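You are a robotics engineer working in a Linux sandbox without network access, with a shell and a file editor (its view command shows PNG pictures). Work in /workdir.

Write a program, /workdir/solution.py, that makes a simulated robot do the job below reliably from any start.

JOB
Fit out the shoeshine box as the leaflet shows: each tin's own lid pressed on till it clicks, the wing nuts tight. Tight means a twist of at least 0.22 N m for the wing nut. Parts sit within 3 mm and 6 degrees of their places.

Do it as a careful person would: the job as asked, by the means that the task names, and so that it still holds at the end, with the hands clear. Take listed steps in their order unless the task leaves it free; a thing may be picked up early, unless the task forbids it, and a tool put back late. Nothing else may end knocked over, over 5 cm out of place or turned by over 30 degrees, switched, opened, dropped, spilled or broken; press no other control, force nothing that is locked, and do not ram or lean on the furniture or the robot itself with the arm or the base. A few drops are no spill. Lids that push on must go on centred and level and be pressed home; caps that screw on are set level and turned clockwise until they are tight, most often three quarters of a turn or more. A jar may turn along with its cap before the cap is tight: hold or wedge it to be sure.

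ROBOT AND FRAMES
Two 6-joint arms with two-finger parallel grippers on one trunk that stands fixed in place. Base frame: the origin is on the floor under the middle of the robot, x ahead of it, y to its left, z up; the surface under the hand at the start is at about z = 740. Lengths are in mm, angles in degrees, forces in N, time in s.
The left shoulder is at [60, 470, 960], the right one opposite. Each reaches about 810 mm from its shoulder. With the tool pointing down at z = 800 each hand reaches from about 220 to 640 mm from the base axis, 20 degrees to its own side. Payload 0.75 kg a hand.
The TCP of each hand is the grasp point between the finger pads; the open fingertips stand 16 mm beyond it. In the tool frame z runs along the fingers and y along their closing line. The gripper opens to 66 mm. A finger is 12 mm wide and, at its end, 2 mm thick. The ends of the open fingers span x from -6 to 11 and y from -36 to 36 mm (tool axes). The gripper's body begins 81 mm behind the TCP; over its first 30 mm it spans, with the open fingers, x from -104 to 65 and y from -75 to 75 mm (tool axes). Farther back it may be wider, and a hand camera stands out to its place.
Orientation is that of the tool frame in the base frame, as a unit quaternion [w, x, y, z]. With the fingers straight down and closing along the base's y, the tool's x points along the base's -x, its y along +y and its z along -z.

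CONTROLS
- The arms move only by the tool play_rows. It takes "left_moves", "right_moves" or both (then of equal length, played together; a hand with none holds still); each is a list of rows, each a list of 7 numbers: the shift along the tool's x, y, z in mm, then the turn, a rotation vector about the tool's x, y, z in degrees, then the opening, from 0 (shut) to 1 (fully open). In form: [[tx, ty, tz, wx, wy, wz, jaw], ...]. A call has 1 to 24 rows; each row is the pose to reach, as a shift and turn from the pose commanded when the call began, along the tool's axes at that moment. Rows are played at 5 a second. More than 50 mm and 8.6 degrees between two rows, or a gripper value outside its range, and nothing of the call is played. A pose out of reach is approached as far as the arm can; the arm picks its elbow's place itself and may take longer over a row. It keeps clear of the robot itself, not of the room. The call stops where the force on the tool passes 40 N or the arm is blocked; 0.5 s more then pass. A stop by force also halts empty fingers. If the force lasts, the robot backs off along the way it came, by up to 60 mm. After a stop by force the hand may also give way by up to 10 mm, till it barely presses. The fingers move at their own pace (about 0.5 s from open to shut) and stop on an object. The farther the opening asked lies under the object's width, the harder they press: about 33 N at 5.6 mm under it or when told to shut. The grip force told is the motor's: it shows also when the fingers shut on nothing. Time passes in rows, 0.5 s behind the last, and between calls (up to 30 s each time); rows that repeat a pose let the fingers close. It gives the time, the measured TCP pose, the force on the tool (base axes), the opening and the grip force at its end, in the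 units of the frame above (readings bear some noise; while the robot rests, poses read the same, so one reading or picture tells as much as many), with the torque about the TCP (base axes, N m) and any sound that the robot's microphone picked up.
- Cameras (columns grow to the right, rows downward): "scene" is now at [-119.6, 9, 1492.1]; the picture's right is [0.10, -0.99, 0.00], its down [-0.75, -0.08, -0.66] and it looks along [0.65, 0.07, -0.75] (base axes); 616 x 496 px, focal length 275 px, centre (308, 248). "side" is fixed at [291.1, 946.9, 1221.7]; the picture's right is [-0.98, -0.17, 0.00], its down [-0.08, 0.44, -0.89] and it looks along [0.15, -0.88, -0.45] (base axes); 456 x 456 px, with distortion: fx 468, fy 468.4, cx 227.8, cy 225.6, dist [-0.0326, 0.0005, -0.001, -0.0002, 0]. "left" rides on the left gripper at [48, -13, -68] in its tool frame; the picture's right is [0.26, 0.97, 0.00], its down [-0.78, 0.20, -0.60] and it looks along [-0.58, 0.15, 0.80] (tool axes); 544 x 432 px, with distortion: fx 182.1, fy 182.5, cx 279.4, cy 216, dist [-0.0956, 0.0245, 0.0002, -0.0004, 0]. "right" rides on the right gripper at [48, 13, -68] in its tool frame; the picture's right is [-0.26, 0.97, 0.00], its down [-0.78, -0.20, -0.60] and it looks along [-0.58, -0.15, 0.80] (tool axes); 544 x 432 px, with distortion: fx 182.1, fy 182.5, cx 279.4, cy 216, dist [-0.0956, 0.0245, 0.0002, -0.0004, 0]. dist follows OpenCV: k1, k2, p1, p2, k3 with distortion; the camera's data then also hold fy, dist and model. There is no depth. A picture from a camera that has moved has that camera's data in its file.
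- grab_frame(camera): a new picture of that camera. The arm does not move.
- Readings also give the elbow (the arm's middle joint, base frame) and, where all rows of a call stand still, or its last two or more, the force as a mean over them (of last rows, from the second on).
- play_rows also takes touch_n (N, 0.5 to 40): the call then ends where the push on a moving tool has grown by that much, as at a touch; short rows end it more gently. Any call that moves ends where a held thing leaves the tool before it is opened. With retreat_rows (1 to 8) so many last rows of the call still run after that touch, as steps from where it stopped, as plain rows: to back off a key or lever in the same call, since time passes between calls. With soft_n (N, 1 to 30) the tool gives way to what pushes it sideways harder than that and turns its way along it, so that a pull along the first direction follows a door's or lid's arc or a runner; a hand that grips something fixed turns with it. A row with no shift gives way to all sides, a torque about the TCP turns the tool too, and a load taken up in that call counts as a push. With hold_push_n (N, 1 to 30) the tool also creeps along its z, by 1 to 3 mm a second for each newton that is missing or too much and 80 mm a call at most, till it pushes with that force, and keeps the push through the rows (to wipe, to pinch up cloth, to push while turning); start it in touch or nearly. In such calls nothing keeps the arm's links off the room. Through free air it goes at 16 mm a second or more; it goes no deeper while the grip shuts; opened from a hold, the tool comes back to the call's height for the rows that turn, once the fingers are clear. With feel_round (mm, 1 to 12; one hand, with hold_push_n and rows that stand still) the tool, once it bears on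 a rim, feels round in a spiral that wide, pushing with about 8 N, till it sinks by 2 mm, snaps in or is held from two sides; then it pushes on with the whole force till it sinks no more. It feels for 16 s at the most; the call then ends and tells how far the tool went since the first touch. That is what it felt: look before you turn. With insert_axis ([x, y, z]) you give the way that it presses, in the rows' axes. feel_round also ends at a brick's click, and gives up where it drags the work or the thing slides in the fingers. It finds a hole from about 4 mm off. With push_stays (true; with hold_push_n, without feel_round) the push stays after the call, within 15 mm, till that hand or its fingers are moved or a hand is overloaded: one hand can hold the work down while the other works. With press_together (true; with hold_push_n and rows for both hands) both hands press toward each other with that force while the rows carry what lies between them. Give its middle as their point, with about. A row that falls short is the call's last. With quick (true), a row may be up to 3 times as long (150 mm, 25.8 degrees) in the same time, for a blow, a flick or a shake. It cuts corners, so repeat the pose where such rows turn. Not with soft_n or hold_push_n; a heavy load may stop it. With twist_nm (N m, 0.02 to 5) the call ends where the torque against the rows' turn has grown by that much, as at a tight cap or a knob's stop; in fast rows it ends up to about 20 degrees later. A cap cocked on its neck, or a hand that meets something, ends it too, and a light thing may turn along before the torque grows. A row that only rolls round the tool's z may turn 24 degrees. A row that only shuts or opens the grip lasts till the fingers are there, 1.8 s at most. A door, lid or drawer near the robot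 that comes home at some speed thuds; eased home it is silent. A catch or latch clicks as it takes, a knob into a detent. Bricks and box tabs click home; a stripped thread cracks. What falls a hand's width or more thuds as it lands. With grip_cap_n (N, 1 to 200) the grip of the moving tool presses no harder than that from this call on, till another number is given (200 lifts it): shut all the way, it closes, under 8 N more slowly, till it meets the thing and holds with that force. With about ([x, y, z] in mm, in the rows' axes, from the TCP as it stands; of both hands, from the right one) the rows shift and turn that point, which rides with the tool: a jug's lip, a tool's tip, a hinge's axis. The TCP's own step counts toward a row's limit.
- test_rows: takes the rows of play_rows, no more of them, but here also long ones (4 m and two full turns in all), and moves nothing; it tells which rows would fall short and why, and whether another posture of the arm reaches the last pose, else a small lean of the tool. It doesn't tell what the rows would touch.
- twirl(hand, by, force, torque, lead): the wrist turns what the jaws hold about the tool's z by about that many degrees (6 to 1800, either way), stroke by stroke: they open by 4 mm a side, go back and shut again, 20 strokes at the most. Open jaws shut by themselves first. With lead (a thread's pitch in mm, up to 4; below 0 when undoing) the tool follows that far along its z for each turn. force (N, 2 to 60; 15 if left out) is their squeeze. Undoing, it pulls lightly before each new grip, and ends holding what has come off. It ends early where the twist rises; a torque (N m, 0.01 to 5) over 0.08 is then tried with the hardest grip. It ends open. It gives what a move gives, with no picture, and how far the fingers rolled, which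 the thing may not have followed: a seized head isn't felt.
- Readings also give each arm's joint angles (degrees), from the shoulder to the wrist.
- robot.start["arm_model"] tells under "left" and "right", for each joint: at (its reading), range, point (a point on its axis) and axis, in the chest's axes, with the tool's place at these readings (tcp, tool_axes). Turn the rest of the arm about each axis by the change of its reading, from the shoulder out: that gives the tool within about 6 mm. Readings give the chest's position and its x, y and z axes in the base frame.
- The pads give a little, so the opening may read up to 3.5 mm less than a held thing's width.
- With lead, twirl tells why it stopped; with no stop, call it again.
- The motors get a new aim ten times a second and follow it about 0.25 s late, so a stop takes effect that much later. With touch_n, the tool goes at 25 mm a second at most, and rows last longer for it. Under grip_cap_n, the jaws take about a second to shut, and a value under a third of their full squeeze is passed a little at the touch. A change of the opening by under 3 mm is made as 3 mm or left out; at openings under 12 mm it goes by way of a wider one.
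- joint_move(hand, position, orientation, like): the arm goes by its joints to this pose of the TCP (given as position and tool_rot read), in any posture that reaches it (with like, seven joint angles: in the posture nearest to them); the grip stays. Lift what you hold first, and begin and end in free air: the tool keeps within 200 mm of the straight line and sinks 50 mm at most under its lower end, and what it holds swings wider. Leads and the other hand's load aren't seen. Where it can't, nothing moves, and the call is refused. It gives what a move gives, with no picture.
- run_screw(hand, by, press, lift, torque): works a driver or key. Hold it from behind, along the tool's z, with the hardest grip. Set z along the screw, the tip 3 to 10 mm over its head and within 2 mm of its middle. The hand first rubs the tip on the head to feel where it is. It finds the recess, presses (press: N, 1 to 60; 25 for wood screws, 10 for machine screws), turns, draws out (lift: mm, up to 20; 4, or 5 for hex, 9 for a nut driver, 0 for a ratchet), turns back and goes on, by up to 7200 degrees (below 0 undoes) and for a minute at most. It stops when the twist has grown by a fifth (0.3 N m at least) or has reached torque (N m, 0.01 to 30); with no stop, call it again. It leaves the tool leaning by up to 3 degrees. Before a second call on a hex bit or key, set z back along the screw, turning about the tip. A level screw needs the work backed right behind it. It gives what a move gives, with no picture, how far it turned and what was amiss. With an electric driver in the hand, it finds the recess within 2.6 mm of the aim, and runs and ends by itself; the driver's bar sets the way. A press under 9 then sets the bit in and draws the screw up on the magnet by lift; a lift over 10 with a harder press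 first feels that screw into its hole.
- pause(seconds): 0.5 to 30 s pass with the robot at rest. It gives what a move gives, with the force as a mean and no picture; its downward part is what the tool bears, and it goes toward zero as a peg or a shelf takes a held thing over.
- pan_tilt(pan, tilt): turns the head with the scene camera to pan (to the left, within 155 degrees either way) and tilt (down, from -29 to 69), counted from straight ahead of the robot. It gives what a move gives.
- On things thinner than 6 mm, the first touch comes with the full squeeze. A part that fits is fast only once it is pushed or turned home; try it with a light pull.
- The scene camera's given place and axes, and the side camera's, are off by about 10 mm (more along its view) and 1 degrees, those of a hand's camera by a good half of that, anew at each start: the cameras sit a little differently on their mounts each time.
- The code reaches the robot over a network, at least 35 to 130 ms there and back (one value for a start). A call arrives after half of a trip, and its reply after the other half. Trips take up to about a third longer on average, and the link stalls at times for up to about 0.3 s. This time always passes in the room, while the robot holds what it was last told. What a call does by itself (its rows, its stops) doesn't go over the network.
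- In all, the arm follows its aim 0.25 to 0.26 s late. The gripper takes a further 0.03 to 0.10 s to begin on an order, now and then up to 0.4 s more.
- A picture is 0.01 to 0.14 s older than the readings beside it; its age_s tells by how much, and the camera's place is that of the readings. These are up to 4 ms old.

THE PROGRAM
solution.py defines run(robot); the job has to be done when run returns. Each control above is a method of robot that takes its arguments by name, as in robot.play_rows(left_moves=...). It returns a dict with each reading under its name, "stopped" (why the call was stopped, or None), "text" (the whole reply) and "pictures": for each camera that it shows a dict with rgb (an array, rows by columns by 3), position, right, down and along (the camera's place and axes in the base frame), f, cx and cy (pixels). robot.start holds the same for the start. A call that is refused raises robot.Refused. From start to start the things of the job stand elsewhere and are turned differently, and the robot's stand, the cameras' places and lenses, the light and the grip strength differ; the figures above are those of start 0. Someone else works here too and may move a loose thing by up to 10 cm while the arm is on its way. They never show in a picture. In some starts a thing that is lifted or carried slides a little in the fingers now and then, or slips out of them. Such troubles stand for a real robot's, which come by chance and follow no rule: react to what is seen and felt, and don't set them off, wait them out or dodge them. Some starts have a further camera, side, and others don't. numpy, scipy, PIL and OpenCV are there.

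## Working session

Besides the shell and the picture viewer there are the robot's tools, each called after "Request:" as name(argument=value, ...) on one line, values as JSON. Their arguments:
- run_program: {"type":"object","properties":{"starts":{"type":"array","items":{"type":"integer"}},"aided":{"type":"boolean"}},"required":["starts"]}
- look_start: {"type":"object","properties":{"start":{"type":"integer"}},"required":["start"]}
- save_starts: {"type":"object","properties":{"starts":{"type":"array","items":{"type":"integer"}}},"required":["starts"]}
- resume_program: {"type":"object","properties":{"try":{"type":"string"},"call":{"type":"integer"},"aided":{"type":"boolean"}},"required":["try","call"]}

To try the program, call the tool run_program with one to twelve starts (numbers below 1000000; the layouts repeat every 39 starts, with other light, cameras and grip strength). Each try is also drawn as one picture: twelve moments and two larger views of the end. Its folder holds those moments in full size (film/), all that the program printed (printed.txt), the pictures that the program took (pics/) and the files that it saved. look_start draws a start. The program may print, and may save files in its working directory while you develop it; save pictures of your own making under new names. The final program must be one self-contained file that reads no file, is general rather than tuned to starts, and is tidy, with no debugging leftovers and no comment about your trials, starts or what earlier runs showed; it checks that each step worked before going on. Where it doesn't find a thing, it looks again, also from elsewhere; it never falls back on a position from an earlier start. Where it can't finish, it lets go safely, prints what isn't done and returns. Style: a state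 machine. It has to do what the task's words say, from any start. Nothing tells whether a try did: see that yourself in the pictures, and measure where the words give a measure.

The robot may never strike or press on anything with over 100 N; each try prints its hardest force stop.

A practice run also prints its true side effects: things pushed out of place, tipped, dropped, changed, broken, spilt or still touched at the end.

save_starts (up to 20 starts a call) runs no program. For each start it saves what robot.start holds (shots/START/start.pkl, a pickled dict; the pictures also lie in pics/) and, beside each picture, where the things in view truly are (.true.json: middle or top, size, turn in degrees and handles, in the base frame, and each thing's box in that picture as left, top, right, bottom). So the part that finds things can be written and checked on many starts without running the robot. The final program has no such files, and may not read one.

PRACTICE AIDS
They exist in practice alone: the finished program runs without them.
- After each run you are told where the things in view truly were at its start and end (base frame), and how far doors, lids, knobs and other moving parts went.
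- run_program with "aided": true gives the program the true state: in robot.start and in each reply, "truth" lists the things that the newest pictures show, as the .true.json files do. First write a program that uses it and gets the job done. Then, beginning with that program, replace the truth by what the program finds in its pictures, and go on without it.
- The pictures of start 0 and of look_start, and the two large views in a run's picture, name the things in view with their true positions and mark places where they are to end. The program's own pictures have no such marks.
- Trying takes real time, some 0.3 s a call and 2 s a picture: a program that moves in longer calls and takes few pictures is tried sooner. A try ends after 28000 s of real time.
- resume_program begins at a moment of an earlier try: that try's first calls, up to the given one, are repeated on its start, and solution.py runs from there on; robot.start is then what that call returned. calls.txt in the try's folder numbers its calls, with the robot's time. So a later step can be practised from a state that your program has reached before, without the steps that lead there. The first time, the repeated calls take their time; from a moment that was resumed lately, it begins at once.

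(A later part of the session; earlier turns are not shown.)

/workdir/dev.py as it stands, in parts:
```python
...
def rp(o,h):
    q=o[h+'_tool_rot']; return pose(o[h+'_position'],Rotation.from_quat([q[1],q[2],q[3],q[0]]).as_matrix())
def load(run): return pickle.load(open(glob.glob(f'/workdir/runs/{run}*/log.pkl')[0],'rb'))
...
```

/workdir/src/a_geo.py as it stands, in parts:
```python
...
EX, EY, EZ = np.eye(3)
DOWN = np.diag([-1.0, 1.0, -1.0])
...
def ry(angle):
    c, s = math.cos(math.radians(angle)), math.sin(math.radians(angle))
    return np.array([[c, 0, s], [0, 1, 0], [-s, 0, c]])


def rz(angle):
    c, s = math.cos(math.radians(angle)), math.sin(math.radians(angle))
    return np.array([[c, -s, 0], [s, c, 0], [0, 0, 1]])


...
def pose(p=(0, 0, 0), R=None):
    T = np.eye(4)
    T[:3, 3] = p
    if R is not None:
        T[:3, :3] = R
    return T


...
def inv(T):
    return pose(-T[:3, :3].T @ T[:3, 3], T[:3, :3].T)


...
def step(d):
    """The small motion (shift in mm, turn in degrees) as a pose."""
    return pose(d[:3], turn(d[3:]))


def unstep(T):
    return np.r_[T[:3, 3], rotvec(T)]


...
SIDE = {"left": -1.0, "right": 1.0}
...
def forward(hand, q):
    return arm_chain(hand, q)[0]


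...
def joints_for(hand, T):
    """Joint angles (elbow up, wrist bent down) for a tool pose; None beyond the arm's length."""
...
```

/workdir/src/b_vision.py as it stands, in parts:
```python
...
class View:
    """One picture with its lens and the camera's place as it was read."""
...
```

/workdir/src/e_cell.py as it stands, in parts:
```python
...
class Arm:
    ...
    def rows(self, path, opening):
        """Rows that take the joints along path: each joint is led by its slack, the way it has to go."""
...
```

```bash
cd /workdir && cat src/b_vision.py src/c_filter.py
```

```text
# ---------------------------------------------------------------- pictures and edge models


class View:
    """One picture with its lens and the camera's place as it was read."""

    def __init__(self, picture):
        self.rgb = np.asarray(picture["rgb"], np.float32)
        self.height, self.width = self.rgb.shape[:2]
        self.focal = vec(picture["f"], picture.get("fy", picture["f"]))
        self.centre = vec(picture["cx"], picture["cy"]) + PIXEL_ORIGIN
        self.dist = np.asarray(picture.get("dist", np.zeros(5)), float)
        axes = np.column_stack([picture["right"], picture["down"], picture["along"]])
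        self.read = pose(picture["position"], Rotation.from_matrix(axes).as_matrix())
        self.tone = cv2.GaussianBlur(self.rgb / 255, (0, 0), 0.6)

    def project(self, points):
        """Pixels of points given in the camera's frame."""
        points = np.asarray(points, float)
        depth = np.maximum(points[..., 2], 1e-3)
        x, y = np.clip(points[..., 0] / depth, -4, 4), np.clip(points[..., 1] / depth, -4, 4)
        k1, k2, p1, p2, k3 = self.dist
        r2 = x * x + y * y
        radial = 1 + r2 * (k1 + r2 * (k2 + r2 * k3))
        u = x * radial + 2 * p1 * x * y + p2 * (r2 + 2 * x * x)
        v = y * radial + p1 * (r2 + 2 * y * y) + 2 * p2 * x * y
        return np.stack([u, v], -1) * self.focal + self.centre

    def rays(self, pixels):
        """Directions, in the camera's frame, that pixels look along."""
        pixels = np.asarray(pixels, float)
        xy = (pixels - self.centre) / self.focal
        for _ in range(25):
            ray = np.concatenate([xy, np.ones_like(xy[..., :1])], -1)
            xy = xy + 0.6 * (pixels - self.project(ray)) / self.focal
        return np.concatenate([xy, np.ones_like(xy[..., :1])], -1)

    def inside(self, pixels, margin=2.0):
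        u, v = pixels[..., 0], pixels[..., 1]
        return (u > margin) & (v > margin) & (u < self.width - 1 - margin) & (v < self.height - 1 - margin)

    @staticmethod
    def sample(image, pixels):
        pixels = np.asarray(pixels, np.float32)
        grid = pixels.reshape(-1, pixels.shape[-2], 2)
        out = cv2.remap(image, grid[..., 0], grid[..., 1], cv2.INTER_LINEAR, borderMode=cv2.BORDER_REPLICATE)
        return out.reshape(pixels.shape[:-1] + image.shape[2:])


PIXEL_ORIGIN = -0.5


def circle(radius, z, centre=(0, 0), count=16):
    a = np.arange(count) * 2 * math.pi / count
    return np.column_stack([centre[0] + radius * np.cos(a), centre[1] + radius * np.sin(a), np.full(count, z)])


def corners(xs, ys, zs):
    return np.array([[x, y, z] for x in xs for y in ys for z in zs], float)


def hull_planes(points):
    planes = ConvexHull(points).equations
    return planes[np.unique(np.round(planes, 3) + 0.0, axis=0, return_index=True)[1]]


def hull_probes(points, spacing):
    """Points along the edges of a convex solid."""
    hull = ConvexHull(points)
    edges = np.unique(np.sort(hull.simplices[:, [0, 1, 1, 2, 2, 0]].reshape(-1, 2), axis=1), axis=0)
    return np.vstack([np.linspace(points[a], points[b], 2 + int(norm(points[a] - points[b]) / spacing))
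                      for a, b in edges])


class Shape:
    """A rigid thing: short pieces of its edges, and convex solids that hide what lies behind."""

    def __init__(self):
        self.rows, self.cones, self.solids, self.wells = [], [], [], []

    def line(self, a, b, weight=1.0, spacing=7.0):
        a, b = np.asarray(a, float), np.asarray(b, float)
        count = max(1, round(norm(b - a) / spacing))
        for k in range(count):
            self.rows.append(np.r_[a + (b - a) * (k + 0.5) / count, (b - a) * 0.4 / count, weight])

    def outline(self, points, weight=1.0, spacing=7.0):
        for a, b in zip(points, np.roll(points, -1, axis=0)):
            self.line(a, b, weight, spacing)

    def ring(self, radius, z, centre=(0, 0), weight=1.0):
        count = int(np.clip(round(radius * 1.3), 12, 36))
        for p in circle(radius, z, centre, count):
            tangent = vec(centre[1] - p[1], p[0] - centre[0], 0) * 0.7 * math.pi / count
            self.rows.append(np.r_[p, tangent, weight])

    def well(self, radius, top, bottom, centre, weight=1.0):
        """A round hole: its rim, and the edge of its floor as far as the rim shows it."""
        self.ring(radius, top, centre, weight)
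        first = len(self.rows)
        self.ring(radius, bottom, centre, weight)
        self.wells.append((first, len(self.rows), vec(*centre), radius, top))

    def solid(self, points):
        self.solids.append(np.asarray(points, float))

    def cone(self, r0, z0, r1, z1, centre=(0, 0), weight=1.0):
        self.solid(np.vstack([circle(r0, z0, centre), circle(r1, z1, centre)]))
        if weight:
            self.cones.append((vec(*centre), r0, z0, r1, z1, weight))

    def block(self, xs, ys, zs, top=1.0, sides=1.0, foot=1.0, spacing=7.0):
        self.solid(corners(xs, ys, zs))
        rim = [(xs[0], ys[0]), (xs[1], ys[0]), (xs[1], ys[1]), (xs[0], ys[1])]
        for z, weight in ((zs[1], top), (zs[0], foot)):
            if weight:
                self.outline([(x, y, z) for x, y in rim], weight, spacing)
        for x, y in rim if sides else []:
            self.line((x, y, zs[0]), (x, y, zs[1]), sides, spacing)

    def done(self, spacing=8.0):
        self.rows = np.array(self.rows).reshape(-1, 7)
        planes = [hull_planes(s) for s in self.solids]
        self.starts = np.cumsum([0] + [len(p) for p in planes[:-1]])
        self.planes = np.vstack(planes)
        self.points = np.vstack(self.solids)
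        self.probes = np.vstack([hull_probes(s, spacing) for s in self.solids])
        self.probes = self.probes[np.unique(np.rint(self.probes * 2.5 / spacing), axis=0, return_index=True)[1]]
        self.low, self.high = self.points.min(0), self.points.max(0)
        self.middle, self.radius = (self.low + self.high) / 2, norm(self.high - self.low) / 2
        return self

    def distance(self, points, enough):
        """The least distance of points (in the shape's frame) from its solids, up to enough."""
        points = points[((points > self.low - enough) & (points < self.high + enough)).all(1)]
        if not len(points):
            return enough
        over = np.maximum.reduceat(points @ self.planes[:, :3].T + self.planes[:, 3], self.starts, 1)
        return min(enough, float(over.min()))

    def hides(self, eye, points, grow=-0.25):
        """Which points lie behind or in this shape, seen from eye (both in its frame)."""
        near = (self.planes[:, :3] @ eye + self.planes[:, 3] - grow).astype(np.float32)
        far = (points @ self.planes[:, :3].T + self.planes[:, 3] - grow).astype(np.float32)
        cross = near / np.where(np.abs(near - far) < 1e-6, 1e-6, near - far)
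        enter = np.where(near > 0, np.where(far > 0, 2, cross), 0)
        leave = np.where((near <= 0) & (far > 0), cross, 1)
        return (np.maximum.reduceat(enter, self.starts, 1) < np.minimum.reduceat(leave, self.starts, 1)).any(1)

    def pieces(self, eye):
        """Edge pieces (middle, half length, weight) seen from eye, and whether the shape itself shows them."""
        rows = [self.rows]
        for centre, r0, z0, r1, z1, weight in self.cones:
            off = eye[:2] - centre
            at_eye = r0 + (r1 - r0) * (eye[2] - z0) / (z1 - z0)
            spread = math.acos(np.clip(at_eye / max(norm(off), 1e-6), -1, 1))
            count = max(1, round(abs(z1 - z0) / 5))
            share = (np.arange(count)[:, None] + 0.5) / count
            for side in (-1, 1):
                a = math.atan2(off[1], off[0]) + side * spread
                low, high = (np.r_[centre + r * vec(math.cos(a), math.sin(a)), z] for r, z in ((r0, z0), (r1, z1)))
                shown = weight * (abs(at_eye) < 0.9 * norm(off))
                rest = np.tile(np.r_[(high - low) * 0.4 / count, shown], (count, 1))
                rows.append(np.hstack([low + (high - low) * share, rest]))
        rows = np.vstack(rows)
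        shown = (rows[:, 6] > 0) & ~self.hides(eye, rows[:, :3])
        for first, last, centre, radius, top in self.wells:
            p = rows[first:last, :3]
            through = p + (eye - p) * ((top - p[:, 2:]) / (eye[2] - p[:, 2:]))
            shown[first:last] &= np.linalg.norm(through[:, :2] - centre, axis=1) < radius - 1.0
        return rows, shown


def gap_between(a, A, b, B, enough):
    """The clearance between shape a at pose A and shape b at pose B, up to enough."""
    if norm(at(A, a.middle) - at(B, b.middle)) > a.radius + b.radius + enough:
        return enough
    T = inv(B) @ A
    return min(b.distance(at(T, a.probes), enough), a.distance(at(inv(T), b.probes), enough))


def seen_pieces(view, shape, T, screens=()):
    """The pieces of a shape at pose T (camera's frame) that no screen (shape, pose, margin) hides."""
    rows, shown = shape.pieces(inv(T)[:3, 3])
    points = at(T, rows[:, :3])
    shown &= (points[:, 2] > 12) & view.inside(view.project(points), 3)
    for screen, place, margin in screens:
        index = np.flatnonzero(shown)
        if len(index):
            back = inv(place)
            shown[index] = ~screen.hides(back[:3, 3], at(back, points[index]), margin)
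    return rows[shown], np.flatnonzero(shown)


class Edges:
    """The picture's edges found across the pieces of a shape, and how the pieces move with its pose."""

    def __init__(self, view, rows, T, reach):
        middle, half = at(T, rows[:, :3]), rows[:, 3:6] @ T[:3, :3].T
        self.pixels = view.project(middle)
        along = (view.project(middle + half) - view.project(middle - half)) / 2
        length = np.maximum(np.linalg.norm(along, axis=1), 1e-6)
        self.normals = along[:, ::-1] * vec(1, -1) / length[:, None]
        self.weights = rows[:, 6] * np.minimum(length / 2.0, 1.0)
        self.slopes = np.column_stack([((view.project(middle + 0.01 * axis) - self.pixels) * self.normals).sum(1) / 0.01
                                       for axis in T[:3, :3].T])
        self.jacobian = np.hstack([self.slopes, np.cross(rows[:, :3], self.slopes) * math.pi / 180])
        offsets = np.arange(-reach - 1.5, reach + 1.6, 0.5)
        spots = self.pixels[:, None] + along[:, None] * np.linspace(-1, 1, 4)[:, None]
        profile = view.sample(view.tone, spots[:, :, None] + self.normals[:, None, None] * offsets[:, None]).mean(1)
        strength = np.linalg.norm(profile[:, 2:] - profile[:, :-2], axis=2)
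        before, here, after = strength[:, :-2], strength[:, 1:-1], strength[:, 2:]
        peak = np.where((here > before) & (here >= after), here, 0)
        best = np.argsort(-peak, axis=1)[:, :int(np.clip(reach, 3, 9))]
        fine = 0.25 * (after - before) / np.maximum(2 * here - before - after, 1e-6)
        self.offsets = np.take_along_axis(offsets[2:-2] + fine, best, 1)
        self.contrast = np.take_along_axis(peak / (profile[:, 2:-2].mean(2) + 0.1), best, 1)
        self.strength = self.contrast ** 2 / (self.contrast ** 2 + FAINT_EDGE ** 2)

    def support(self, moves, blur):
        """How well the pieces lie on edges after each of these small motions."""
        grid = np.arange(-60, 60.01, 0.5)
        table = (self.strength[:, :, None] * np.exp(-0.5 * ((grid - self.offsets[:, :, None]) / blur) ** 2)).max(1)
        index = np.clip(np.rint(moves @ self.jacobian.T * 2).astype(np.int32) + 120, 0, 240)
        return table.astype(np.float32)[np.arange(len(table)), index] @ self.weights

    def nearest(self, move, blur):
        """For each piece the offset of the edge it belongs to, and the trust in that."""
        like = self.strength * np.exp(-0.5 * ((self.offsets - (self.jacobian @ move)[:, None]) / blur) ** 2)
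        total = like.sum(1) + 1e-9
        return (like * self.offsets).sum(1) / total, np.minimum(like.max(1) * 1.0, 1.0)


FAINT_EDGE = 0.035
EDGE_NOISE = 0.7
RANDOM = np.random.default_rng(0)


class Fit:
    """A shape's pose in a camera's frame, what the picture tells about it, and the share of edges found."""

    def __init__(self, T, information, gradient, score, amount):
        self.T, self.information, self.gradient, self.score, self.amount = T, information, gradient, score, amount


def search_moves(edges, spread, start, reach):
    """Draw motions from the prior and narrow down on the few that lay the pieces on edges best."""
    root = np.linalg.cholesky(spread)
    values, axes = np.linalg.eigh((edges.jacobian @ root).T @ (edges.jacobian @ root) / len(edges.weights))
    visible = np.sqrt(np.maximum(values, 1e-9))
    draws = RANDOM.normal(size=(4000, 6)) * np.minimum(1.2, visible)
    blur = max(1.0, reach / 6)
    while True:
        merit = edges.support(start + draws @ (root @ axes).T, blur) / edges.weights.sum()
        merit = merit - 0.004 * (draws ** 2).sum(1)
        kept = draws[np.argsort(-merit)[:60]]
        if blur <= 0.9:
            break
        jitter = np.minimum(0.5 * blur / visible, 0.4 * np.minimum(1, visible))
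        draws = np.vstack([kept, np.repeat(kept, 25, 0) + RANDOM.normal(size=(1500, 6)) * jitter])
        blur *= 0.7
    return start + root @ axes @ kept[0]


def settle_shape(view, shape, T, T0, prior, screens):
    """Draw a shape from T onto the nearest edges."""
    for blurs in ((2.0, 1.5, 1.2), (1.2, 1.0, 0.8), (0.8, 0.7, 0.7)):
        rows = seen_pieces(view, shape, T, screens)[0]
        if len(rows) < 6:
            return None
        edges, move, off = Edges(view, rows, T, 5), np.zeros(6), unstep(inv(T0) @ T)
        for blur in blurs:
            offset, trust = edges.nearest(move, blur)
            weighted = edges.jacobian * (trust * edges.weights / EDGE_NOISE ** 2)[:, None]
            information, gradient = weighted.T @ edges.jacobian, weighted.T @ offset
            move = np.linalg.solve(information + prior, gradient - prior @ off)
        T = T @ step(move)
    amount = float(edges.weights.sum()) + 1e-6
    return Fit(T, information, gradient - information @ move, float(trust @ edges.weights) / amount, amount)


def fit_shape(view, shape, T0, spread, screens=(), good=0.7):
    """Lay a shape on the picture's edges, from the pose T0 with the covariance spread (shape's frame)."""
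    T, prior, best = T0, np.linalg.inv(spread), None
    for _ in range(3):
        rows = seen_pieces(view, shape, T, screens)[0]
        if len(rows) < 6:
            break
        rows = rows[np.sort(RANDOM.permutation(len(rows))[:300])]
        slopes = Edges(view, rows, T, 1).jacobian
        typical = np.percentile(np.sqrt(((slopes @ spread) * slopes).sum(1)), 80)
        if typical > 1.0:
            reach = min(45, math.ceil(3 * typical) + 2)
            T = T @ step(search_moves(Edges(view, rows, T, reach), spread, -unstep(inv(T0) @ T), reach))
        fit = settle_shape(view, shape, T, T0, prior, screens)
        if fit and (best is None or fit.score > best.score):
            best = fit
        if not fit or best.score > good or typical < 4.0:
            break
        T = fit.T
    return best


# ---------------------------------------------------------------- estimation


def adjoint(T):
    """Carries a small motion from the frame T to the frame that T is given in."""
    A = np.zeros((6, 6))
    A[:3, :3] = A[3:, 3:] = T[:3, :3]
    A[:3, 3:] = skew(T[:3, 3]) @ T[:3, :3] * math.pi / 180
    return A


def variances(*deviations):
    return np.diag(np.square(np.hstack(deviations).astype(float)))


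class Frame:
    """A pose with its slope: how it moves, in its own axes, with the filter's state."""

    def __init__(self, T, slope):
        self.T, self.slope = T, slope

    def then(self, local, part=None):
        slope = adjoint(inv(local)) @ self.slope
        if part is not None:
            slope[:, part] += np.eye(6)
        return Frame(self.T @ local, slope)

    def seen_from(self, other):
        T = inv(other.T) @ self.T
        return Frame(T, self.slope - adjoint(inv(T)) @ other.slope)


class Filter:
    """One Kalman filter for the errors of the arms and cameras and for the poses of all things."""

    SIZE = 210

    def __init__(self):
        self.cov = np.zeros((self.SIZE, self.SIZE))
        self.owners, self.used = [], 0

    def enrol(self, owner, *deviations):
        spread = variances(*deviations)
        part = slice(self.used, self.used + len(spread))
        self.used = part.stop
        self.owners.append((owner, part))
        self.cov[part, part] = spread
        return part

    def origin(self):
        return Frame(np.eye(4), np.zeros((6, self.SIZE)))

    def spread(self, frame):
        return frame.slope @ self.cov @ frame.slope.T + 1e-6 * np.eye(6)

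    def loosen(self, part, *deviations):
        self.cov[part, part] += variances(*deviations)

    def fade(self, part, share):
        """Keep only this share of what is known about some states."""
        self.cov[part, :] *= share
        self.cov[:, part] *= share

    def observe(self, predict, fit, floor):
        """Take in a fit of the pose that predict() gives; floor is the least uncertainty of any fit."""
        soften = np.linalg.inv(np.eye(6) + fit.information @ floor)
        information, moved = soften @ fit.information, np.zeros(self.SIZE)
        for _ in range(3):
            frame = predict()
            pull = soften @ fit.gradient + information @ (unstep(inv(frame.T) @ fit.T) + frame.slope @ moved)
            cross = self.cov @ frame.slope.T
            gain = cross @ np.linalg.inv(np.eye(6) + information @ frame.slope @ cross)
            change = gain @ pull - moved
            for owner, part in self.owners:
                owner.correct(change[part])
            moved += change
            if np.abs(change).max() < 0.3:
                break
        self.cov -= gain @ information @ cross.T
        self.cov = (self.cov + self.cov.T) / 2
```

```bash
cd /workdir && cat src/d_shapes.py src/z_dev.py exp/e4.py dev.py build.sh py; head -c 3500 runs/009_start0/printed.txt
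```

```text
# ---------------------------------------------------------------- the things and the gripper (mm)

TABLE_Z = 740.0
DECK_Z, POCKET_Z, WALL_Z, GABLE_Z, STUD_Z = 12.0, 6.0, 43.7, 121.7, 149.6
STUD_X, ROW_Y, POCKET_X, CROSS_X, DAUBER_X = 148.0, 39.0, 95.0, 47.0, 21.0
PEG_LENGTH, BAR_HEIGHT = 12.0, 16.0


def box_shape():
    """Origin under its middle, x along it, the tins' row and the label toward -y."""
    s = Shape()
    x_out, x_in, y_out, y_in, y_top, y_foot = 153.0, 143.15, 85.8, 76.1, 25.7, 75.8
    s.outline([(-x_out, -y_out, 0), (x_out, -y_out, 0), (x_out, y_out, 0), (-x_out, y_out, 0)])
    s.outline([(-x_in, -y_in, DECK_Z), (x_in, -y_in, DECK_Z), (x_in, y_in, DECK_Z), (-x_in, y_in, DECK_Z)])
    s.solid(corners((-x_in, x_in), (-y_in, y_in), (0, POCKET_Z - 0.5)))
    for a in (-1, 1):
        s.solid(corners((-x_out, x_out), (a * y_out, a * y_in), (0, WALL_Z)))
        s.line((-x_out, a * y_out, WALL_Z), (x_out, a * y_out, WALL_Z))
        s.line((-x_in, a * y_in, WALL_Z), (x_in, a * y_in, WALL_Z))
        faces = (a * x_out, a * x_in)
        s.solid(np.vstack([corners(faces, (-y_foot, y_foot), (0, WALL_Z)), corners(faces, (-y_top, y_top), [GABLE_Z])]))
        s.outline(corners(faces, (-y_top, y_top), [GABLE_Z])[[0, 1, 3, 2]])
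        s.cone(2.9, GABLE_Z, 2.9, STUD_Z, (a * STUD_X, 0))
        s.ring(2.9, STUD_Z, (a * STUD_X, 0))
        s.well(19.9, DECK_Z, POCKET_Z, (a * POCKET_X, ROW_Y))
        s.well(6.0, DECK_Z, POCKET_Z, (a * DAUBER_X, ROW_Y))
        for b in (-1, 1):
            s.line((a * x_out, b * y_out, 0), (a * x_out, b * y_out, WALL_Z))
            s.line((a * x_in, b * y_in, DECK_Z), (a * x_in, b * y_in, WALL_Z))
            s.line((a * x_out, b * y_out, WALL_Z), (a * x_out, b * y_foot, WALL_Z))
            s.block((a * x_in, a * (x_in - 9)), (b * 2.5, b * 8.5), (DECK_Z, WALL_Z), foot=0)
            for x in faces:
                s.line((x, b * y_foot, WALL_Z), (x, b * y_top, GABLE_Z))
            for c in (-1, 1):
                s.block(a * CROSS_X + c * vec(2.5, 8.5), (b * y_in, b * (y_in - 6)), (DECK_Z, WALL_Z), foot=0)
    for x in (-POCKET_X, 0, POCKET_X):
        s.well(28.3, DECK_Z, POCKET_Z, (x, -ROW_Y))
    return s.done()


def divider_shape(half, notches, notches_up):
    s = Shape()
    whole, notched = (0, 36) if notches_up else (36, 0)
    cuts = [-half] + [x + side for x in notches for side in (-2.5, 2.5)] + [half]
    s.solid(corners((-half, half), (-2, 2), (whole, 18)))
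    for xs in zip(cuts[::2], cuts[1::2]):
        s.solid(corners(xs, (-2, 2), (18, notched)))
    for y in (-2.05, 2.05):
        s.line((-half, y, whole), (half, y, whole))
        for a, b in zip(cuts[::2], cuts[1::2]):
            s.line((a + 2, y, notched), (b - 2, y, notched))
        for x in (-half, half):
            s.line((x, y, 0), (x, y, 36))
        for x in cuts[1:-1]:
            s.line((x, y, 18), (x, y, 18 + (notched - 18) * 0.85), spacing=5)
        for x in notches:
            s.line((x - 2.5, y, 18), (x + 2.5, y, 18))
    for x in (-half, half):
        s.line((x, -2, 36), (x, 2, 36), 2)
    return s.done()


def tin_shape():
    s = Shape()
    s.cone(27.2, 0, 27.2, 22)
    s.ring(27.2, 0)
    s.ring(27.2, 13, weight=0.5)
    s.ring(27.0, 22)
    return s.done()


def lid_shape():
    s = Shape()
    s.cone(28.8, 0, 28.8, 10)
    s.ring(28.8, 0)
    s.ring(28.6, 10)
    s.ring(25.0, 10, weight=0.7)
    return s.done()


def bottle_shape():
    s = Shape()
    s.cone(19, 0, 19, 54)
    s.cone(19, 54, 13, 65)
    s.cone(14, 65, 13, 88)
    for radius, z, weight in ((18.5, 0, 0.5), (19, 12, 1), (19, 45, 1), (19, 54, 0.5), (14, 65, 1), (13, 88, 0.5)):
        s.ring(radius, z, weight=weight)
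    return s.done()


def dauber_shape():
    s = Shape()
    s.cone(5.4, 0, 5.4, 57)
    s.cone(10.4, 57, 10.4, 68.3)
    s.cone(10.4, 68.3, 12.6, 84)
    for radius, z, weight in ((5.4, 0, 1), (10.4, 57, 0.5), (10.4, 68.3, 1), (12.6, 84, 1)):
        s.ring(radius, z, weight=weight)
    return s.done()


def nut_shape():
    s = Shape()
    s.cone(8.8, 0, 7.15, 11)
    s.ring(8.8, 0)
    s.ring(7.15, 11)
    s.ring(3.2, 11, weight=2)
    wing = [(8.4, 0.6), (14.2, 6.0), (18.0, 15.0), (15.1, 19.4), (9.6, 19.0), (6.5, 11.0)]
    for a in (-1, 1):
        s.solid([(a * x, y, z) for x, z in wing for y in (-1.56, 1.56)])
        for y in (-1.56, 1.56):
            for (x0, z0), (x1, z1) in zip(wing, wing[1:]):
                s.line((a * x0, y, z0), (a * x1, y, z1), spacing=3)
    return s.done(5)


def plank_shape(half_length, half_width, height, holes):
    s = Shape()
    s.block((-half_length, half_length), (-half_width, half_width), (0, height))
    for x, radius in holes:
        s.ring(radius, height, (x, 0), 2)
    return s.done()


def rounded(half_length, half_width, radius, z):
    rim = circle(radius, z, count=16) @ rz(11.25).T
    return rim + np.sign(rim) * vec(half_length - radius, half_width - radius, 0)


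def pad_shape():
    """Origin at the height of its pegs' ends."""
    s = Shape()
    s.solid(np.vstack([rounded(75, 28, 13, PEG_LENGTH), rounded(75, 28, 13, 21)]))
    s.solid(np.vstack([rounded(74, 27.3, 12, 21), rounded(74, 27.3, 12, 24.5)]))
    s.outline(rounded(75, 28, 13, PEG_LENGTH))
    s.outline(rounded(74, 27.3, 12, 24.5))
    for x in (-45, 45):
        s.cone(3.5, 0, 3.5, PEG_LENGTH, (x, 0))
    return s.done()


def rack_shape():
    s = Shape()
    s.block((-75, 75), (-61.7, 61.7), (0, 6), sides=0)
    for xs in ((-60, -40), (40, 60)):
        for ys in ((-61.7, -45), (-39, -3), (3, 39), (45, 61.7)):
            s.block(xs, ys, (6, 18), foot=0.5)
    return s.done()


def finger_edges(opening):
    """The fingers' edges and screw holes in the tool frame, to find the hand camera's place on its mount."""
    s = Shape()
    for side in (-1, 1):
        def on(x, z, out=0.0):
            return vec(x, side * (opening / 2 + 0.1 * (16 - z) + out), z)
        for a, b in ((on(-2.5, 16.1), on(7.4, 16.1)), (on(-2.5, 16.1), on(-26.2, -49.6)),
                     (on(1.26, -1.45), on(-18.25, -55.5)), (on(1.26, -1.45), on(9.5, -43.1)),
                     (on(-18.25, -55.5), on(10.4, -55.6)), (on(7.4, 16.1, 2.0), on(16.8, -31.6, 18.5))):
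            s.line(a, b, spacing=4)
        s.line(on(7.4, 16.1), on(18.4, -39.3), 0.5, 4)
        for x in (-12.8, -0.8, 11.2):
            for c, d, _ in circle(1.0, 0, count=8):
                s.rows.append(np.r_[on(x + c, -61.9) + EZ * d, -0.4 * d, 0, 0.4 * c, 1])
        s.solid([on(-2.3, 16.1, 0.1), on(7.2, 16.1, 0.1), on(7.2, 16.1, 0.5), on(18.1, -39.3, 0.1),
                 on(16.3, -31.6, 17.5), on(15.4, -39.3, 0.1)])
        for profile, inner in ((((18.4, -39.6), (26.4, -47.6), (26.4, -54.6), (20.4, -59.6), (16.4, -51.6)), 0.2),
                               (((19.4, -57.6), (19.4, -81.6), (-16.6, -81.6), (-16.6, -57.6)), 1.5)):
            s.solid([on(x, z, out) for x, z in profile for out in (inner, 21)])
    return s.done()


@functools.lru_cache(maxsize=None)
def fingers_shape(opening):
    s = Shape()
    for side in (-1, 1):
        def level(xs, inner, outer, *zs):
            return corners(xs, side * (opening / 2 + vec(inner, outer)), zs)
        waist = level((-24, 19), 5.5, 27, -42)
        s.solid(np.vstack([level((-2.5, 7.4), 0, 2, 16), waist]))
        s.solid(np.vstack([waist, level((-27, 27), 6, 31, -50, -56), level((-24, 21), 7, 31, -80)]))
    return s.done(6)


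def hand_shape():
    """The gripper without its fingers: rail, cameras and wrist."""
    s = Shape()
    s.solid(corners((-35, 27), (-75, 75), (-108, -77)))
    s.solid(corners((-104, -30), (-25, 25), (-130, -81)))
    s.solid(corners((33, 65), (-26, 26), (-100, -58)))
    s.solid(np.vstack([circle(48, -100, count=8), circle(48, -235, count=8)]))
    return s.done(14)


def link_shape(length, radius):
    s = Shape()
    s.solid(np.vstack([circle(radius, -radius, count=8), circle(radius, length + radius / 2, count=8)]))
    return s.done(25)


HAND_SHAPE, FOREARM_SHAPE, UPPER_ARM_SHAPE = hand_shape(), link_shape(FOREARM, 40), link_shape(UPPER_ARM, 50)
SHAPES = {
    "box": box_shape(),
    "long": divider_shape(141, (-CROSS_X, CROSS_X), True),
    "short": divider_shape(75, (0,), False),
    "tin": tin_shape(),
    "lid": lid_shape(),
    "bottle": bottle_shape(),
    "dauber": dauber_shape(),
    "bar": plank_shape(166, 27, BAR_HEIGHT, ((-STUD_X, 3.5), (-45, 4), (45, 4), (STUD_X, 3.5))),
    "nut": nut_shape(),
    "pad": pad_shape(),
    "rack": rack_shape(),
    "rest": plank_shape(140.5, 36.4, 20, ()),
}


# ================================================================ DEV ONLY
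import pickle, time, traceback
LOG = []
np.set_printoptions(precision=2, suppress=True, linewidth=200)
def _strip(o):
    o = dict(o)
    if 'pictures' in o: o['pictures'] = {k: {a: (b if a != 'rgb' else cv2.imencode('.png', np.asarray(b))[1]) for a, b in v.items()} for k, v in o['pictures'].items() if k != 'side'}
    return o
class Rec:
    def __init__(s, r):
        s._r = r; s.start = r.start; s.Refused = r.Refused; LOG.append(('start', {}, _strip(r.start))); s.truth = {}; s.note(r.start)
    def note(s, o):
        if o.get('truth'): s.last_truth = o['truth']
        if 'clock' in o: s.clock = o['clock']
    def __getattr__(s, n):
        f = getattr(s._r, n)
        def g(**k):
            o = f(**k); LOG.append((n, k, _strip(o))); s.note(o)
            extra = [l for l in o['text'].split('\n') if l and not l.startswith(('clock', 'left_', 'right_', 'chest', 'head pan', 'left joints allow', 'right joints allow', 'taken'))]
            if o.get('stopped') or extra: say('   !!', n, o.get('stopped'), extra)
            return o
        return g
def say(*a): print('[%d]' % (len(LOG) - 1), *a)
def run(robot):
    t = time.time(); c = time.process_time()
    try: main(Rec(robot))
    except BaseException: traceback.print_exc(file=__import__('sys').stdout)
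    finally:
        print('calls', len(LOG), 'real %.0f cpu %.0f' % (time.time() - t, time.process_time() - c))
        if not getattr(robot, 'replay', False): pickle.dump(LOG, open('log.pkl', 'wb'))
def kind_of(n):
    for w in ('box', 'long', 'short', 'lid', 'tin', 'bottle', 'dauber', 'bar', 'pad'):
        if w in n: return w
def tpose(t): return flat(t['centre'][0], t['centre'][1], t['foot_top_z'][0], t['yaw'])
def ori(az,tilt,roll=0): return rz(az)@ry(-tilt)@rz(roll)@DOWN
def setup(robot):
    cell=Cell(robot); L,R=cell.arms['left'],cell.arms['right']
    T={}
    for t in robot.start['truth']:
        th=cell.add(t['name'],kind_of(t['name'])); th.put(None,tpose(t),3,3,FLAT,FLAT,FLAT,1); T.setdefault(th.kind,[]).append(th)
    for a in (L,R):
        s=-SIDE[a.hand]
        a.go(pose((300,s*400,1020),DOWN),35)
        for op in (66,50,40):
            a.grip(op); f=cell.measure_fingers(cell.picture(a)); say(a.hand,'fingers %.2f'%f.score,unstep(inv(a.camera_read)@a.camera.local))
        for p,az,t,roll in [((380,130,980),-45,15,0),((420,110,950),-45,25,60),((400,80,940),-45,35,0)]:
            a.go(pose((p[0],s*p[1],p[2]),ori(s*az,t,s*roll)),30,66)
            v=cell.picture(a); r=[cell.measure(v,t) for t in T['box']+T['bar']+T['bottle']+T['long']]
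            say([f and '%.2f/%.0f'%(f.score,f.amount) for f in r],a.offsets)
        a.go(pose((300,s*400,1020),DOWN),35)
    return cell,L,R,T
def main(robot):
    cell,L,R,T=setup(robot)
    rng=np.random.default_rng(1)
    for a in (L,R):
        s=-SIDE[a.hand]
        for P in (pose((420,s*60,930),ori(-45*s,25)),pose((400,s*200,930),DOWN)):
            for k in range(5):
                if k: P=shifted(P,rng.normal(size=3)*1.5)
                for it in range(3):
                    a.go(P,25); e=unstep(inv(P)@a.T); cell.picture(a); e2=unstep(inv(P)@a.T)
                    say(a.hand,k,it,e,e2[:3],'dq',a.q-a.joints(P),'band',a.band)
            for k in range(4):
                P=raised(P,-4); a.go(P,2); say('down',unstep(inv(P)@a.T))
            P=raised(P,-16); a.go(P,4); say('down',unstep(inv(P)@a.T))
        a.go(pose((300,s*400,1020),DOWN),35)
import glob,pickle,sys,os,json,time
for _f in sorted(glob.glob('/workdir/src/[a-y]_*.py')): exec(compile(open(_f).read(),_f,'exec'))
sys.path.insert(0,'/workdir/tmp')
from mont import mont
np.set_printoptions(precision=2,suppress=True,linewidth=190)
def rp(o,h):
    q=o[h+'_tool_rot']; return pose(o[h+'_position'],Rotation.from_quat([q[1],q[2],q[3],q[0]]).as_matrix())
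def load(run): return pickle.load(open(glob.glob(f'/workdir/runs/{run}*/log.pkl')[0],'rb'))
def canvas(view,s=3,gamma=0.8):
    a=(255*(view.rgb[:,:,::-1]/255)**gamma).astype(np.uint8)
    return cv2.resize(a,None,fx=s,fy=s,interpolation=cv2.INTER_CUBIC)
def draw(im,view,shape,T,screens=(),col=(0,255,0)):
    s=im.shape[1]/view.width
    rows=seen_pieces(view,shape,T,screens)[0]
    a=view.project(at(T,rows[:,:3]-rows[:,3:6]*.6)); b=view.project(at(T,rows[:,:3]+rows[:,3:6]*.6))
    for p,q in zip(a,b): cv2.line(im,tuple(np.rint(((p+.5)*s-.5)*16).astype(int)),tuple(np.rint(((q+.5)*s-.5)*16).astype(int)),col,1,cv2.LINE_AA,4)
    return im
def flip(im): return cv2.rotate(im,cv2.ROTATE_180)
def adj(T):
    R=T[:3,:3]; A=np.zeros((6,6)); A[:3,:3]=R; A[3:,3:]=R; A[:3,3:]=skew(T[:3,3])@R*math.pi/180; return A
def refine(build,P,free,items,iters=6,verbose=True,blurs=(1.5,1.2,1.0,0.8,0.7,0.7)):
    """items: list of dict(view,T,screens[,spread]); refines params P[free] and poses jointly"""
    for it in range(iters):
        cache={}
        def shapes(kw):
            key=tuple(kw.items())
            if key not in cache: cache[key]=(build(**P,**kw),[build(**{**P,n:P[n]+0.003},**kw) for n in free])
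            return cache[key]
        n=len(free); H=np.eye(n)/3.0**2; g=np.zeros(n); keep=[]; tot=0; cnt=0
        for I in items:
            v,T=I['view'],I['T']; shape,alt=shapes(I.get('kw',{}))
            rows,idx=seen_pieces(v,shape,T,I.get('screens',()))
            if len(rows)<6: keep.append(None); continue
            e=Edges(v,rows,T,4); eye=inv(T)[:3,3]
            base=shape.pieces(eye)[0]
            Jp=[]
            for a in alt:
                r2=a.pieces(eye)[0] if len(a.cones) else a.rows
                Jp.append(((r2[idx,:3]-rows[:,:3])/0.003*e.slopes).sum(1) if len(r2)==len(base) else np.zeros(len(rows)))
            Jp=np.array(Jp).T.reshape(len(rows),n)
            off,tr=e.nearest(np.zeros(6),blurs[min(it,len(blurs)-1)]); w=tr*e.weights/0.7**2
            A=(e.jacobian*w[:,None]).T@e.jacobian+np.linalg.inv(I.get('spread',np.eye(6)*25)); B=(e.jacobian*w[:,None]).T@Jp; b=(e.jacobian*w[:,None]).T@off
            if 'T0' in I: b=b-np.linalg.inv(I['spread'])@unstep(inv(I['T0'])@T)
            Ai=np.linalg.inv(A); H+=(Jp*w[:,None]).T@Jp-B.T@Ai@B; g+=(Jp*w[:,None]).T@off-B.T@Ai@b; keep.append((Ai,B,b))
            tot+=tr@e.weights; cnt+=e.weights.sum()
        d=np.linalg.solve(H,g)*1.3
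        for k,nm in enumerate(free): P[nm]+=d[k]
        for I,K in zip(items,keep):
            if K: I['T']=I['T']@step(K[0]@(K[2]-K[1]@d))
    sd=np.sqrt(np.diag(np.linalg.inv(H)))
    if verbose: print('score %.3f'%(tot/cnt),' '.join(f'{n}={P[n]:.2f}({s:.2f})' for n,s in zip(free,sd)))
    return P
#!/bin/sh
# build.sh [exp file]: dev build
cd /workdir; cat src/[a-y]_*.py src/z_dev.py $1 > solution.py; python3 -m py_compile solution.py && wc -l solution.py
#!/bin/sh
cd /workdir; PYTHONPATH=/workdir:$PYTHONPATH OMP_NUM_THREADS=1 OPENBLAS_NUM_THREADS=1 exec python3 "$@"
[3] left fingers 0.87 [-3.97  4.98  9.62 -0.41  0.32 -0.33]
[5] left fingers 0.88 [-3.97  4.99  9.64 -0.42  0.33 -0.33]
[7] left fingers 0.85 [-3.91  5.01  9.64 -0.41  0.29 -0.32]
[9] ['0.87/293', '0.86/143', '0.74/48', '0.75/58', None] [-0.97 -0.21  0.01  2.32  1.2   4.61]
[11] ['0.87/541', None, None, '0.66/8', None] [-0.28 -0.22 -0.01  1.8   1.17  5.71]
[13] ['0.89/462', '0.93/62', None, None, '0.79/36'] [-0.61 -0.25 -0.04  2.24  1.27  5.12]
[17] right fingers 0.87 [ 3.8   0.94 -2.09  0.05  0.09 -0.38]
[19] right fingers 0.90 [ 3.77  0.95 -2.09  0.07  0.12 -0.44]
[21] right fingers 0.89 [ 3.75  0.97 -2.1   0.08  0.14 -0.47]
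[23] ['0.82/421', '0.97/100', None, None, '0.90/91'] [-0.17  0.03  0.1  -0.58  1.86 -3.24]
[25] ['0.83/590', '0.93/62', '0.64/65', '0.81/9', '0.91/59'] [ 0.16 -0.02 -0.04 -0.75  2.18 -2.82]
[27] ['0.83/593', '0.96/43', None, '0.58/11', '0.94/10'] [ 0.16 -0.04 -0.09 -0.69  2.27 -2.82]
[30] left 0 0 [ 0.63 -3.3   3.4   0.63  0.8  -0.08] [-0.39 -3.65  3.85] dq [ 0.17  0.95 -1.07  0.77  0.76 -0.25] band [0.25 0.75 0.6  0.75 0.38 0.45]
[32] left 0 1 [ 1.34  5.34  3.74 -0.8   0.31 -0.45] [1.04 5.44 3.42] dq [-0.31  0.36  0.08 -1.01 -0.2   0.9 ] band [0.15 0.89 0.6  0.49 0.38 0.22]
[34] left 0 2 [-0.57 -2.14 -2.09  0.32 -0.06  0.02] [-0.92 -2.77 -2.11] dq [ 0.26 -0.15 -0.2   0.15  0.27  0.1 ] band [0.11 0.89 0.58 0.38 0.32 0.17]
[36] left 1 0 [ 0.69  0.11  0.4  -0.42 -0.15  0.31] [ 0.92 -0.14  0.71] dq [ 0.19 -0.09  0.42 -0.66 -0.44  0.28] band [0.16 0.89 0.48 0.16 0.22 0.17]
[38] left 1 1 [ 0.26 -0.12  0.85 -0.09  0.19 -0.  ] [ 0.1  -0.44  1.01] dq [ 0.09  0.21 -0.2  -0.16  0.16  0.22] band [0.16 0.83 0.43 0.2  0.17 0.17]
[40] left 1 2 [ 0.32 -0.16  1.01  0.15  0.23 -0.1 ] [ 0.25 -0.69  1.  ] dq [-0.    0.19 -0.16  0.28  0.14 -0.05] band [0.16 0.89 0.48 0.2  0.23 0.17]
[42] left 2 0 [ 0.17  0.72  0.54  0.04  0.01 -0.2 ] [-0.05  0.17  0.58] dq [-0.04  0.09 -0.06  0.08 -0.01  0.12] band [0.2  0.9  0.47 0.23 0.2  0.16]
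[44] left 2 1 [-0.37  0.45 -0.3   0.04 -0.1  -0.04] [-0.51  0.18 -0.5 ] dq [-0.05 -0.09  0.07  0.09 -0.18 -0.11] band [0.22 0.9  0.47 0.23 0.2  0.14]
[46] left 2 2 [ 0.39  0.78  0.11 -0.1   0.19 -0.01] [0.01 0.52 0.08] dq [-0.    0.1  -0.2  -0.19  0.3   0.13] band [0.24 0.89 0.45 0.23 0.14 0.14]
[48] left 3 0 [ 0.04 -0.39 -0.46  0.23 -0.07 -0.34] [-0.46 -0.94 -0.4 ] dq [ 0.06 -0.06  0.03  0.15 -0.14  0.29] band [0.24 0.86 0.42 0.13 0.1  0.16]
[50] left 3 1 [-0.35  1.38  0.85 -0.05  0.03 -0.13] [-1.02  1.2   1.02] dq [-0.11  0.26 -0.32 -0.09  0.05  0.05] band [0.24 0.81 0.37 0.14 0.1  0.15]
[52] left 3 2 [-0.58 -0.59  0.72  0.11 -0.01  0.1 ] [-0.59 -1.26  0.5 ] dq [ 0.11  0.16 -0.22  0.04  0.05 -0.05] band [0.23 0.86 0.43 0.1  0.1  0.15]
[54] left 4 0 [ 0.23  0.12 -0.4   0.14 -0.14 -0.06] [-0.26 -0.11 -0.33] dq [-0.04 -0.11  0.16  0.16 -0.27 -0.01] band [0.21 0.86 0.43 0.1  0.1  0.15]
[56] left 4 1 [-0.58 -1.2   0.33 -0.07 -0.06 -0.01] [-0.64 -1.52  0.26] dq [ 0.21  0.13 -0.21 -0.2   0.05  0.19] band [0.16 0.83 0.38 0.1  0.1  0.15]
[58] left 4 2 [-0.43 -0.31  0.14 -0.06  0.06 -0.17] [-1.06 -0.51  0.05] dq [ 0.08  0.11 -0.23 -0.13  0.02  0.38] band [0.17 0.86 0.45 0.13 0.15 0.15]
[59] down [ 0.24 -0.03  0.    0.16  0.19 -0.49]
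[60] down [-0.16  0.19  0.37 -0.15 -0.17 -0.05]
[61] down [ 0.4  -0.36 -0.37  0.02  0.   -0.1 ]
[62] down [-0.74 -0.25  0.13  0.15 -0.06  0.02]
[63] down [-0.09  0.23 -0.12 -0.29 -0.06 -0.4 ]
[65] left 0 0 [-0.21 -0.37 -0.64  0.35  0.02  0.3 ] [-0.38 -0.3  -0.57] dq [-0.14 -0.15  0.11  0
```

```bash
cd /workdir && cat > tmp/v1.py <<'E'
from dev import *
import sys
L=load(sys.argv[1]); h=sys.argv[2]
st=L[0][2]
T=pose(rp(st,h)[:3,3]+6.5*EZ,DOWN)
cam=inv(rp(st,h))@View({**st['pictures'][h],'rgb':np.zeros((4,4,3))}).read
pq=joints_for(h,rp(st,h)); pc=joints_for(h,T)
for i,(n,k,o) in enumerate(L):
    if n=='play_rows' and h+'_moves' in k:
        T=T@step(np.array(k[h+'_moves'][-1][:6]))
        c=joints_for(h,T); q=joints_for(h,rp(o,h)); ja=np.array(o[h+'_joint angles'])[[0,1,3,4,5,6]]
        print(i,len(k[h+'_moves']),'%.2f'%o['clock'],'dc',c-pc,'dq',q-pq,'c-q',c-q,'ja',ja-q if i<12 else '')
        pc,pq=c,q
    elif n=='grab_frame' and h in o['pictures']:
        r=View({**o['pictures'][h],'rgb':np.zeros((4,4,3))}).read@inv(cam); q=joints_for(h,r)
        print('    pic',q-pq); pq=q
E
./py tmp/v1.py 009_start0 left | sed -n 1,110p
```

```text
Traceback (most recent call last):
  File "/workdir/tmp/v1.py", line 3, in <module>
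    L=load(sys.argv[1]); h=sys.argv[2]
  File "/workdir/dev.py", line 8, in load
    def load(run): return pickle.load(open(glob.glob(f'/workdir/runs/{run}*/log.pkl')[0],'rb'))
                                           ~~~~~~~~~~~~~~~~~~~~~~~~~~~~~~~~~~~~~~~~~~^^^
IndexError: list index out of range
```

```bash
cd /workdir && ls -la runs/009_start0 runs/009_start0/* | head -40; tail -5 runs/009_start0/printed.txt; ls -la runs/008_start40 runs/007_start0
```

```text
-rw-r--r-- 1 agent agent    3561 Jan  1  1970 runs/009_start0/calls.txt
-rw-r--r-- 1 agent agent 1329444 Jan  1  1970 runs/009_start0/film.png
-rw-r--r-- 1 agent agent   10947 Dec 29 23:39 runs/009_start0/printed.txt
-rw-r--r-- 1 agent agent   45546 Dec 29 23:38 runs/009_start0/solution.py

runs/009_start0:
total 1380
drwxr-xr-x  4 agent agent    4096 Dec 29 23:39 .
drwxr-xr-x 21 agent agent    4096 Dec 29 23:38 ..
-rw-r--r--  1 agent agent    3561 Jan  1  1970 calls.txt
drwxr-xr-x  2 agent agent    4096 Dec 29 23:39 film
-rw-r--r--  1 agent agent 1329444 Jan  1  1970 film.png
drwxr-xr-x  2 agent agent    4096 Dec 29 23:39 pics
-rw-r--r--  1 agent agent   10947 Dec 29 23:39 printed.txt
-rw-r--r--  1 agent agent   45546 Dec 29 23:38 solution.py

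runs/009_start0/film:
total 2724
drwxr-xr-x 2 agent agent   4096 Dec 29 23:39 .
drwxr-xr-x 4 agent agent   4096 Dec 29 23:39 ..
-rw-r--r-- 1 agent agent 246468 Jan  1  1970 00_0s.png
-rw-r--r-- 1 agent agent 222833 Jan  1  1970 01_12s.png
-rw-r--r-- 1 agent agent 225575 Jan  1  1970 02_23s.png
-rw-r--r-- 1 agent agent 226478 Jan  1  1970 03_34s.png
-rw-r--r-- 1 agent agent 223200 Jan  1  1970 04_45s.png
-rw-r--r-- 1 agent agent 223156 Jan  1  1970 05_56s.png
-rw-r--r-- 1 agent agent 223974 Jan  1  1970 06_66s.png
-rw-r--r-- 1 agent agent 226230 Jan  1  1970 07_78s.png
-rw-r--r-- 1 agent agent 225336 Jan  1  1970 08_89s.png
-rw-r--r-- 1 agent agent 225352 Jan  1  1970 09_99s.png
-rw-r--r-- 1 agent agent 225895 Jan  1  1970 10_111s.png
-rw-r--r-- 1 agent agent 249943 Jan  1  1970 11_122s.png

runs/009_start0/pics:
total 26016
drwxr-xr-x 2 agent agent   4096 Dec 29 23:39 .
drwxr-xr-x 4 agent agent   4096 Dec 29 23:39 ..
-rw-r--r-- 1 agent agent    273 Jan  1  1970 000_left.json
-rw-r--r-- 1 agent agent 391452 Jan  1  1970 000_left.png
-rw-r--r-- 1 agent agent    274 Jan  1  1970 000_right.json
[166] down [ 0.06  0.15 -0.23 -0.03 -0.08 -0.37]
[167] down [ 0.98  1.17 -0.35 -0.16  0.38 -0.27]
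[168] down [-0.14 -0.61  0.68  0.09 -0.2  -0.16]
[169] down [ 0.2   0.36 -0.6  -0.15 -0.08  0.27]
calls 171 real 94 cpu 3
runs/007_start0:
total 25724
drwxr-xr-x  4 agent agent     4096 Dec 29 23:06 .
drwxr-xr-x 21 agent agent     4096 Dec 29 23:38 ..
-rw-r--r--  1 agent agent     1737 Jan  1  1970 calls.txt
drwxr-xr-x  2 agent agent     4096 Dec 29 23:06 film
-rw-r--r--  1 agent agent  1346239 Jan  1  1970 film.png
-rw-r--r--  1 agent agent 24958396 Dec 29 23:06 log.pkl
drwxr-xr-x  2 agent agent     4096 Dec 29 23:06 pics
-rw-r--r--  1 agent agent     4293 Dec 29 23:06 printed.txt
-rw-r--r--  1 agent agent     3462 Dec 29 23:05 solution.py

runs/008_start40:
total 17672
drwxr-xr-x  4 agent agent     4096 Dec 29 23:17 .
drwxr-xr-x 21 agent agent     4096 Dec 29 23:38 ..
-rw-r--r--  1 agent agent      841 Jan  1  1970 calls.txt
drwxr-xr-x  2 agent agent     4096 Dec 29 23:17 film
-rw-r--r--  1 agent agent  1334988 Jan  1  1970 film.png
-rw-r--r--  1 agent agent 16734764 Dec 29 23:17 log.pkl
drwxr-xr-x  2 agent agent     4096 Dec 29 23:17 pics
-rw-r--r--  1 agent agent        0 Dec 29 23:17 printed.txt
-rw-r--r--  1 agent agent     2725 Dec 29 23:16 solution.py
```

```bash
cd /workdir && python3 - <<'E'
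import re
s=open('src/z_dev.py').read()
s=s.replace("""{a: (b if a != 'rgb' else cv2.imencode('.png', np.asarray(b))[1]) for a, b in v.items()}""","""{a: b for a, b in v.items() if a != 'rgb'}""")
s=s.replace("if not getattr(robot, 'replay', False): pickle.dump","pickle.dump")
open('src/z_dev.py','w').write(s)
E
cat > exp/e5.py <<'E'
def rp(o,h):
    q=o[h+'_tool_rot']; return pose(o[h+'_position'],Rotation.from_quat([q[1],q[2],q[3],q[0]]).as_matrix())
def main(robot):
    H=('left','right')
    C={h:pose(rp(robot.start,h)[:3,3]+6.5*EZ,DOWN) for h in H}
    def go(Q,n,hold=0):
        mv={}
        for h in H:
            q0=joints_for(h,C[h]); rows=[]
            for k in list(range(1,n+1))+[n]*hold:
                rows.append(np.r_[unstep(inv(C[h])@forward(h,q0+(Q[h]-q0)*k/n)),1].tolist())
            mv[h+'_moves']=rows; C[h]=C[h]@step(np.array(rows[-1][:6]))
        return robot.play_rows(**mv)
    Q0={h:joints_for(h,pose((420,-SIDE[h]*170,930),rz(45*SIDE[h])@ry(-25)@DOWN)) for h in H}
    go(Q0,12)
    for k in range(3): go(Q0,1)
    robot.pause(seconds=3); robot.pause(seconds=10)
    d=0
    for s in [0.2]*12+[-0.2]*18+[0.2]*14:
        d+=s; go({h:Q0[h]+d for h in H},1)
    rng=np.random.default_rng(0)
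    for n,hold in ((1,0),(5,0),(3,3)):
        for k in range(24):
            go({h:Q0[h]+rng.normal(size=6)*1.3 for h in H},n,hold)
    for k in range(10):
        go({h:Q0[h]+rng.normal(size=6)*5 for h in H},6,0)
        robot.pause(seconds=1)
E
./build.sh exp/e5.py; cat runs/009_start0/pics/000_left.json; cat runs/009_start41/pics/009_left.json; head -5 runs/009_start0/calls.txt
```

```text
1073 solution.py
{"position": [226.1, 80.1, 1123.5], "right": [-0.2537, 0.9671, 0.0151], "down": [0.7797, 0.1953, 0.5948], "along": [0.5723, 0.1627, -0.8037], "f": 182.1, "cx": 279.4, "cy": 216.0, "fy": 182.5, "dist": [-0.0956, 0.0245, 0.0002, -0.0004, 0], "model": "radial", "age_s": 0.12}1 2.4 s play_rows
2 3.4 s play_rows
3 3.4 s grab_frame
4 4.8 s play_rows
5 4.8 s grab_framecat: runs/009_start41/pics/009_left.json: No such file or directory
```

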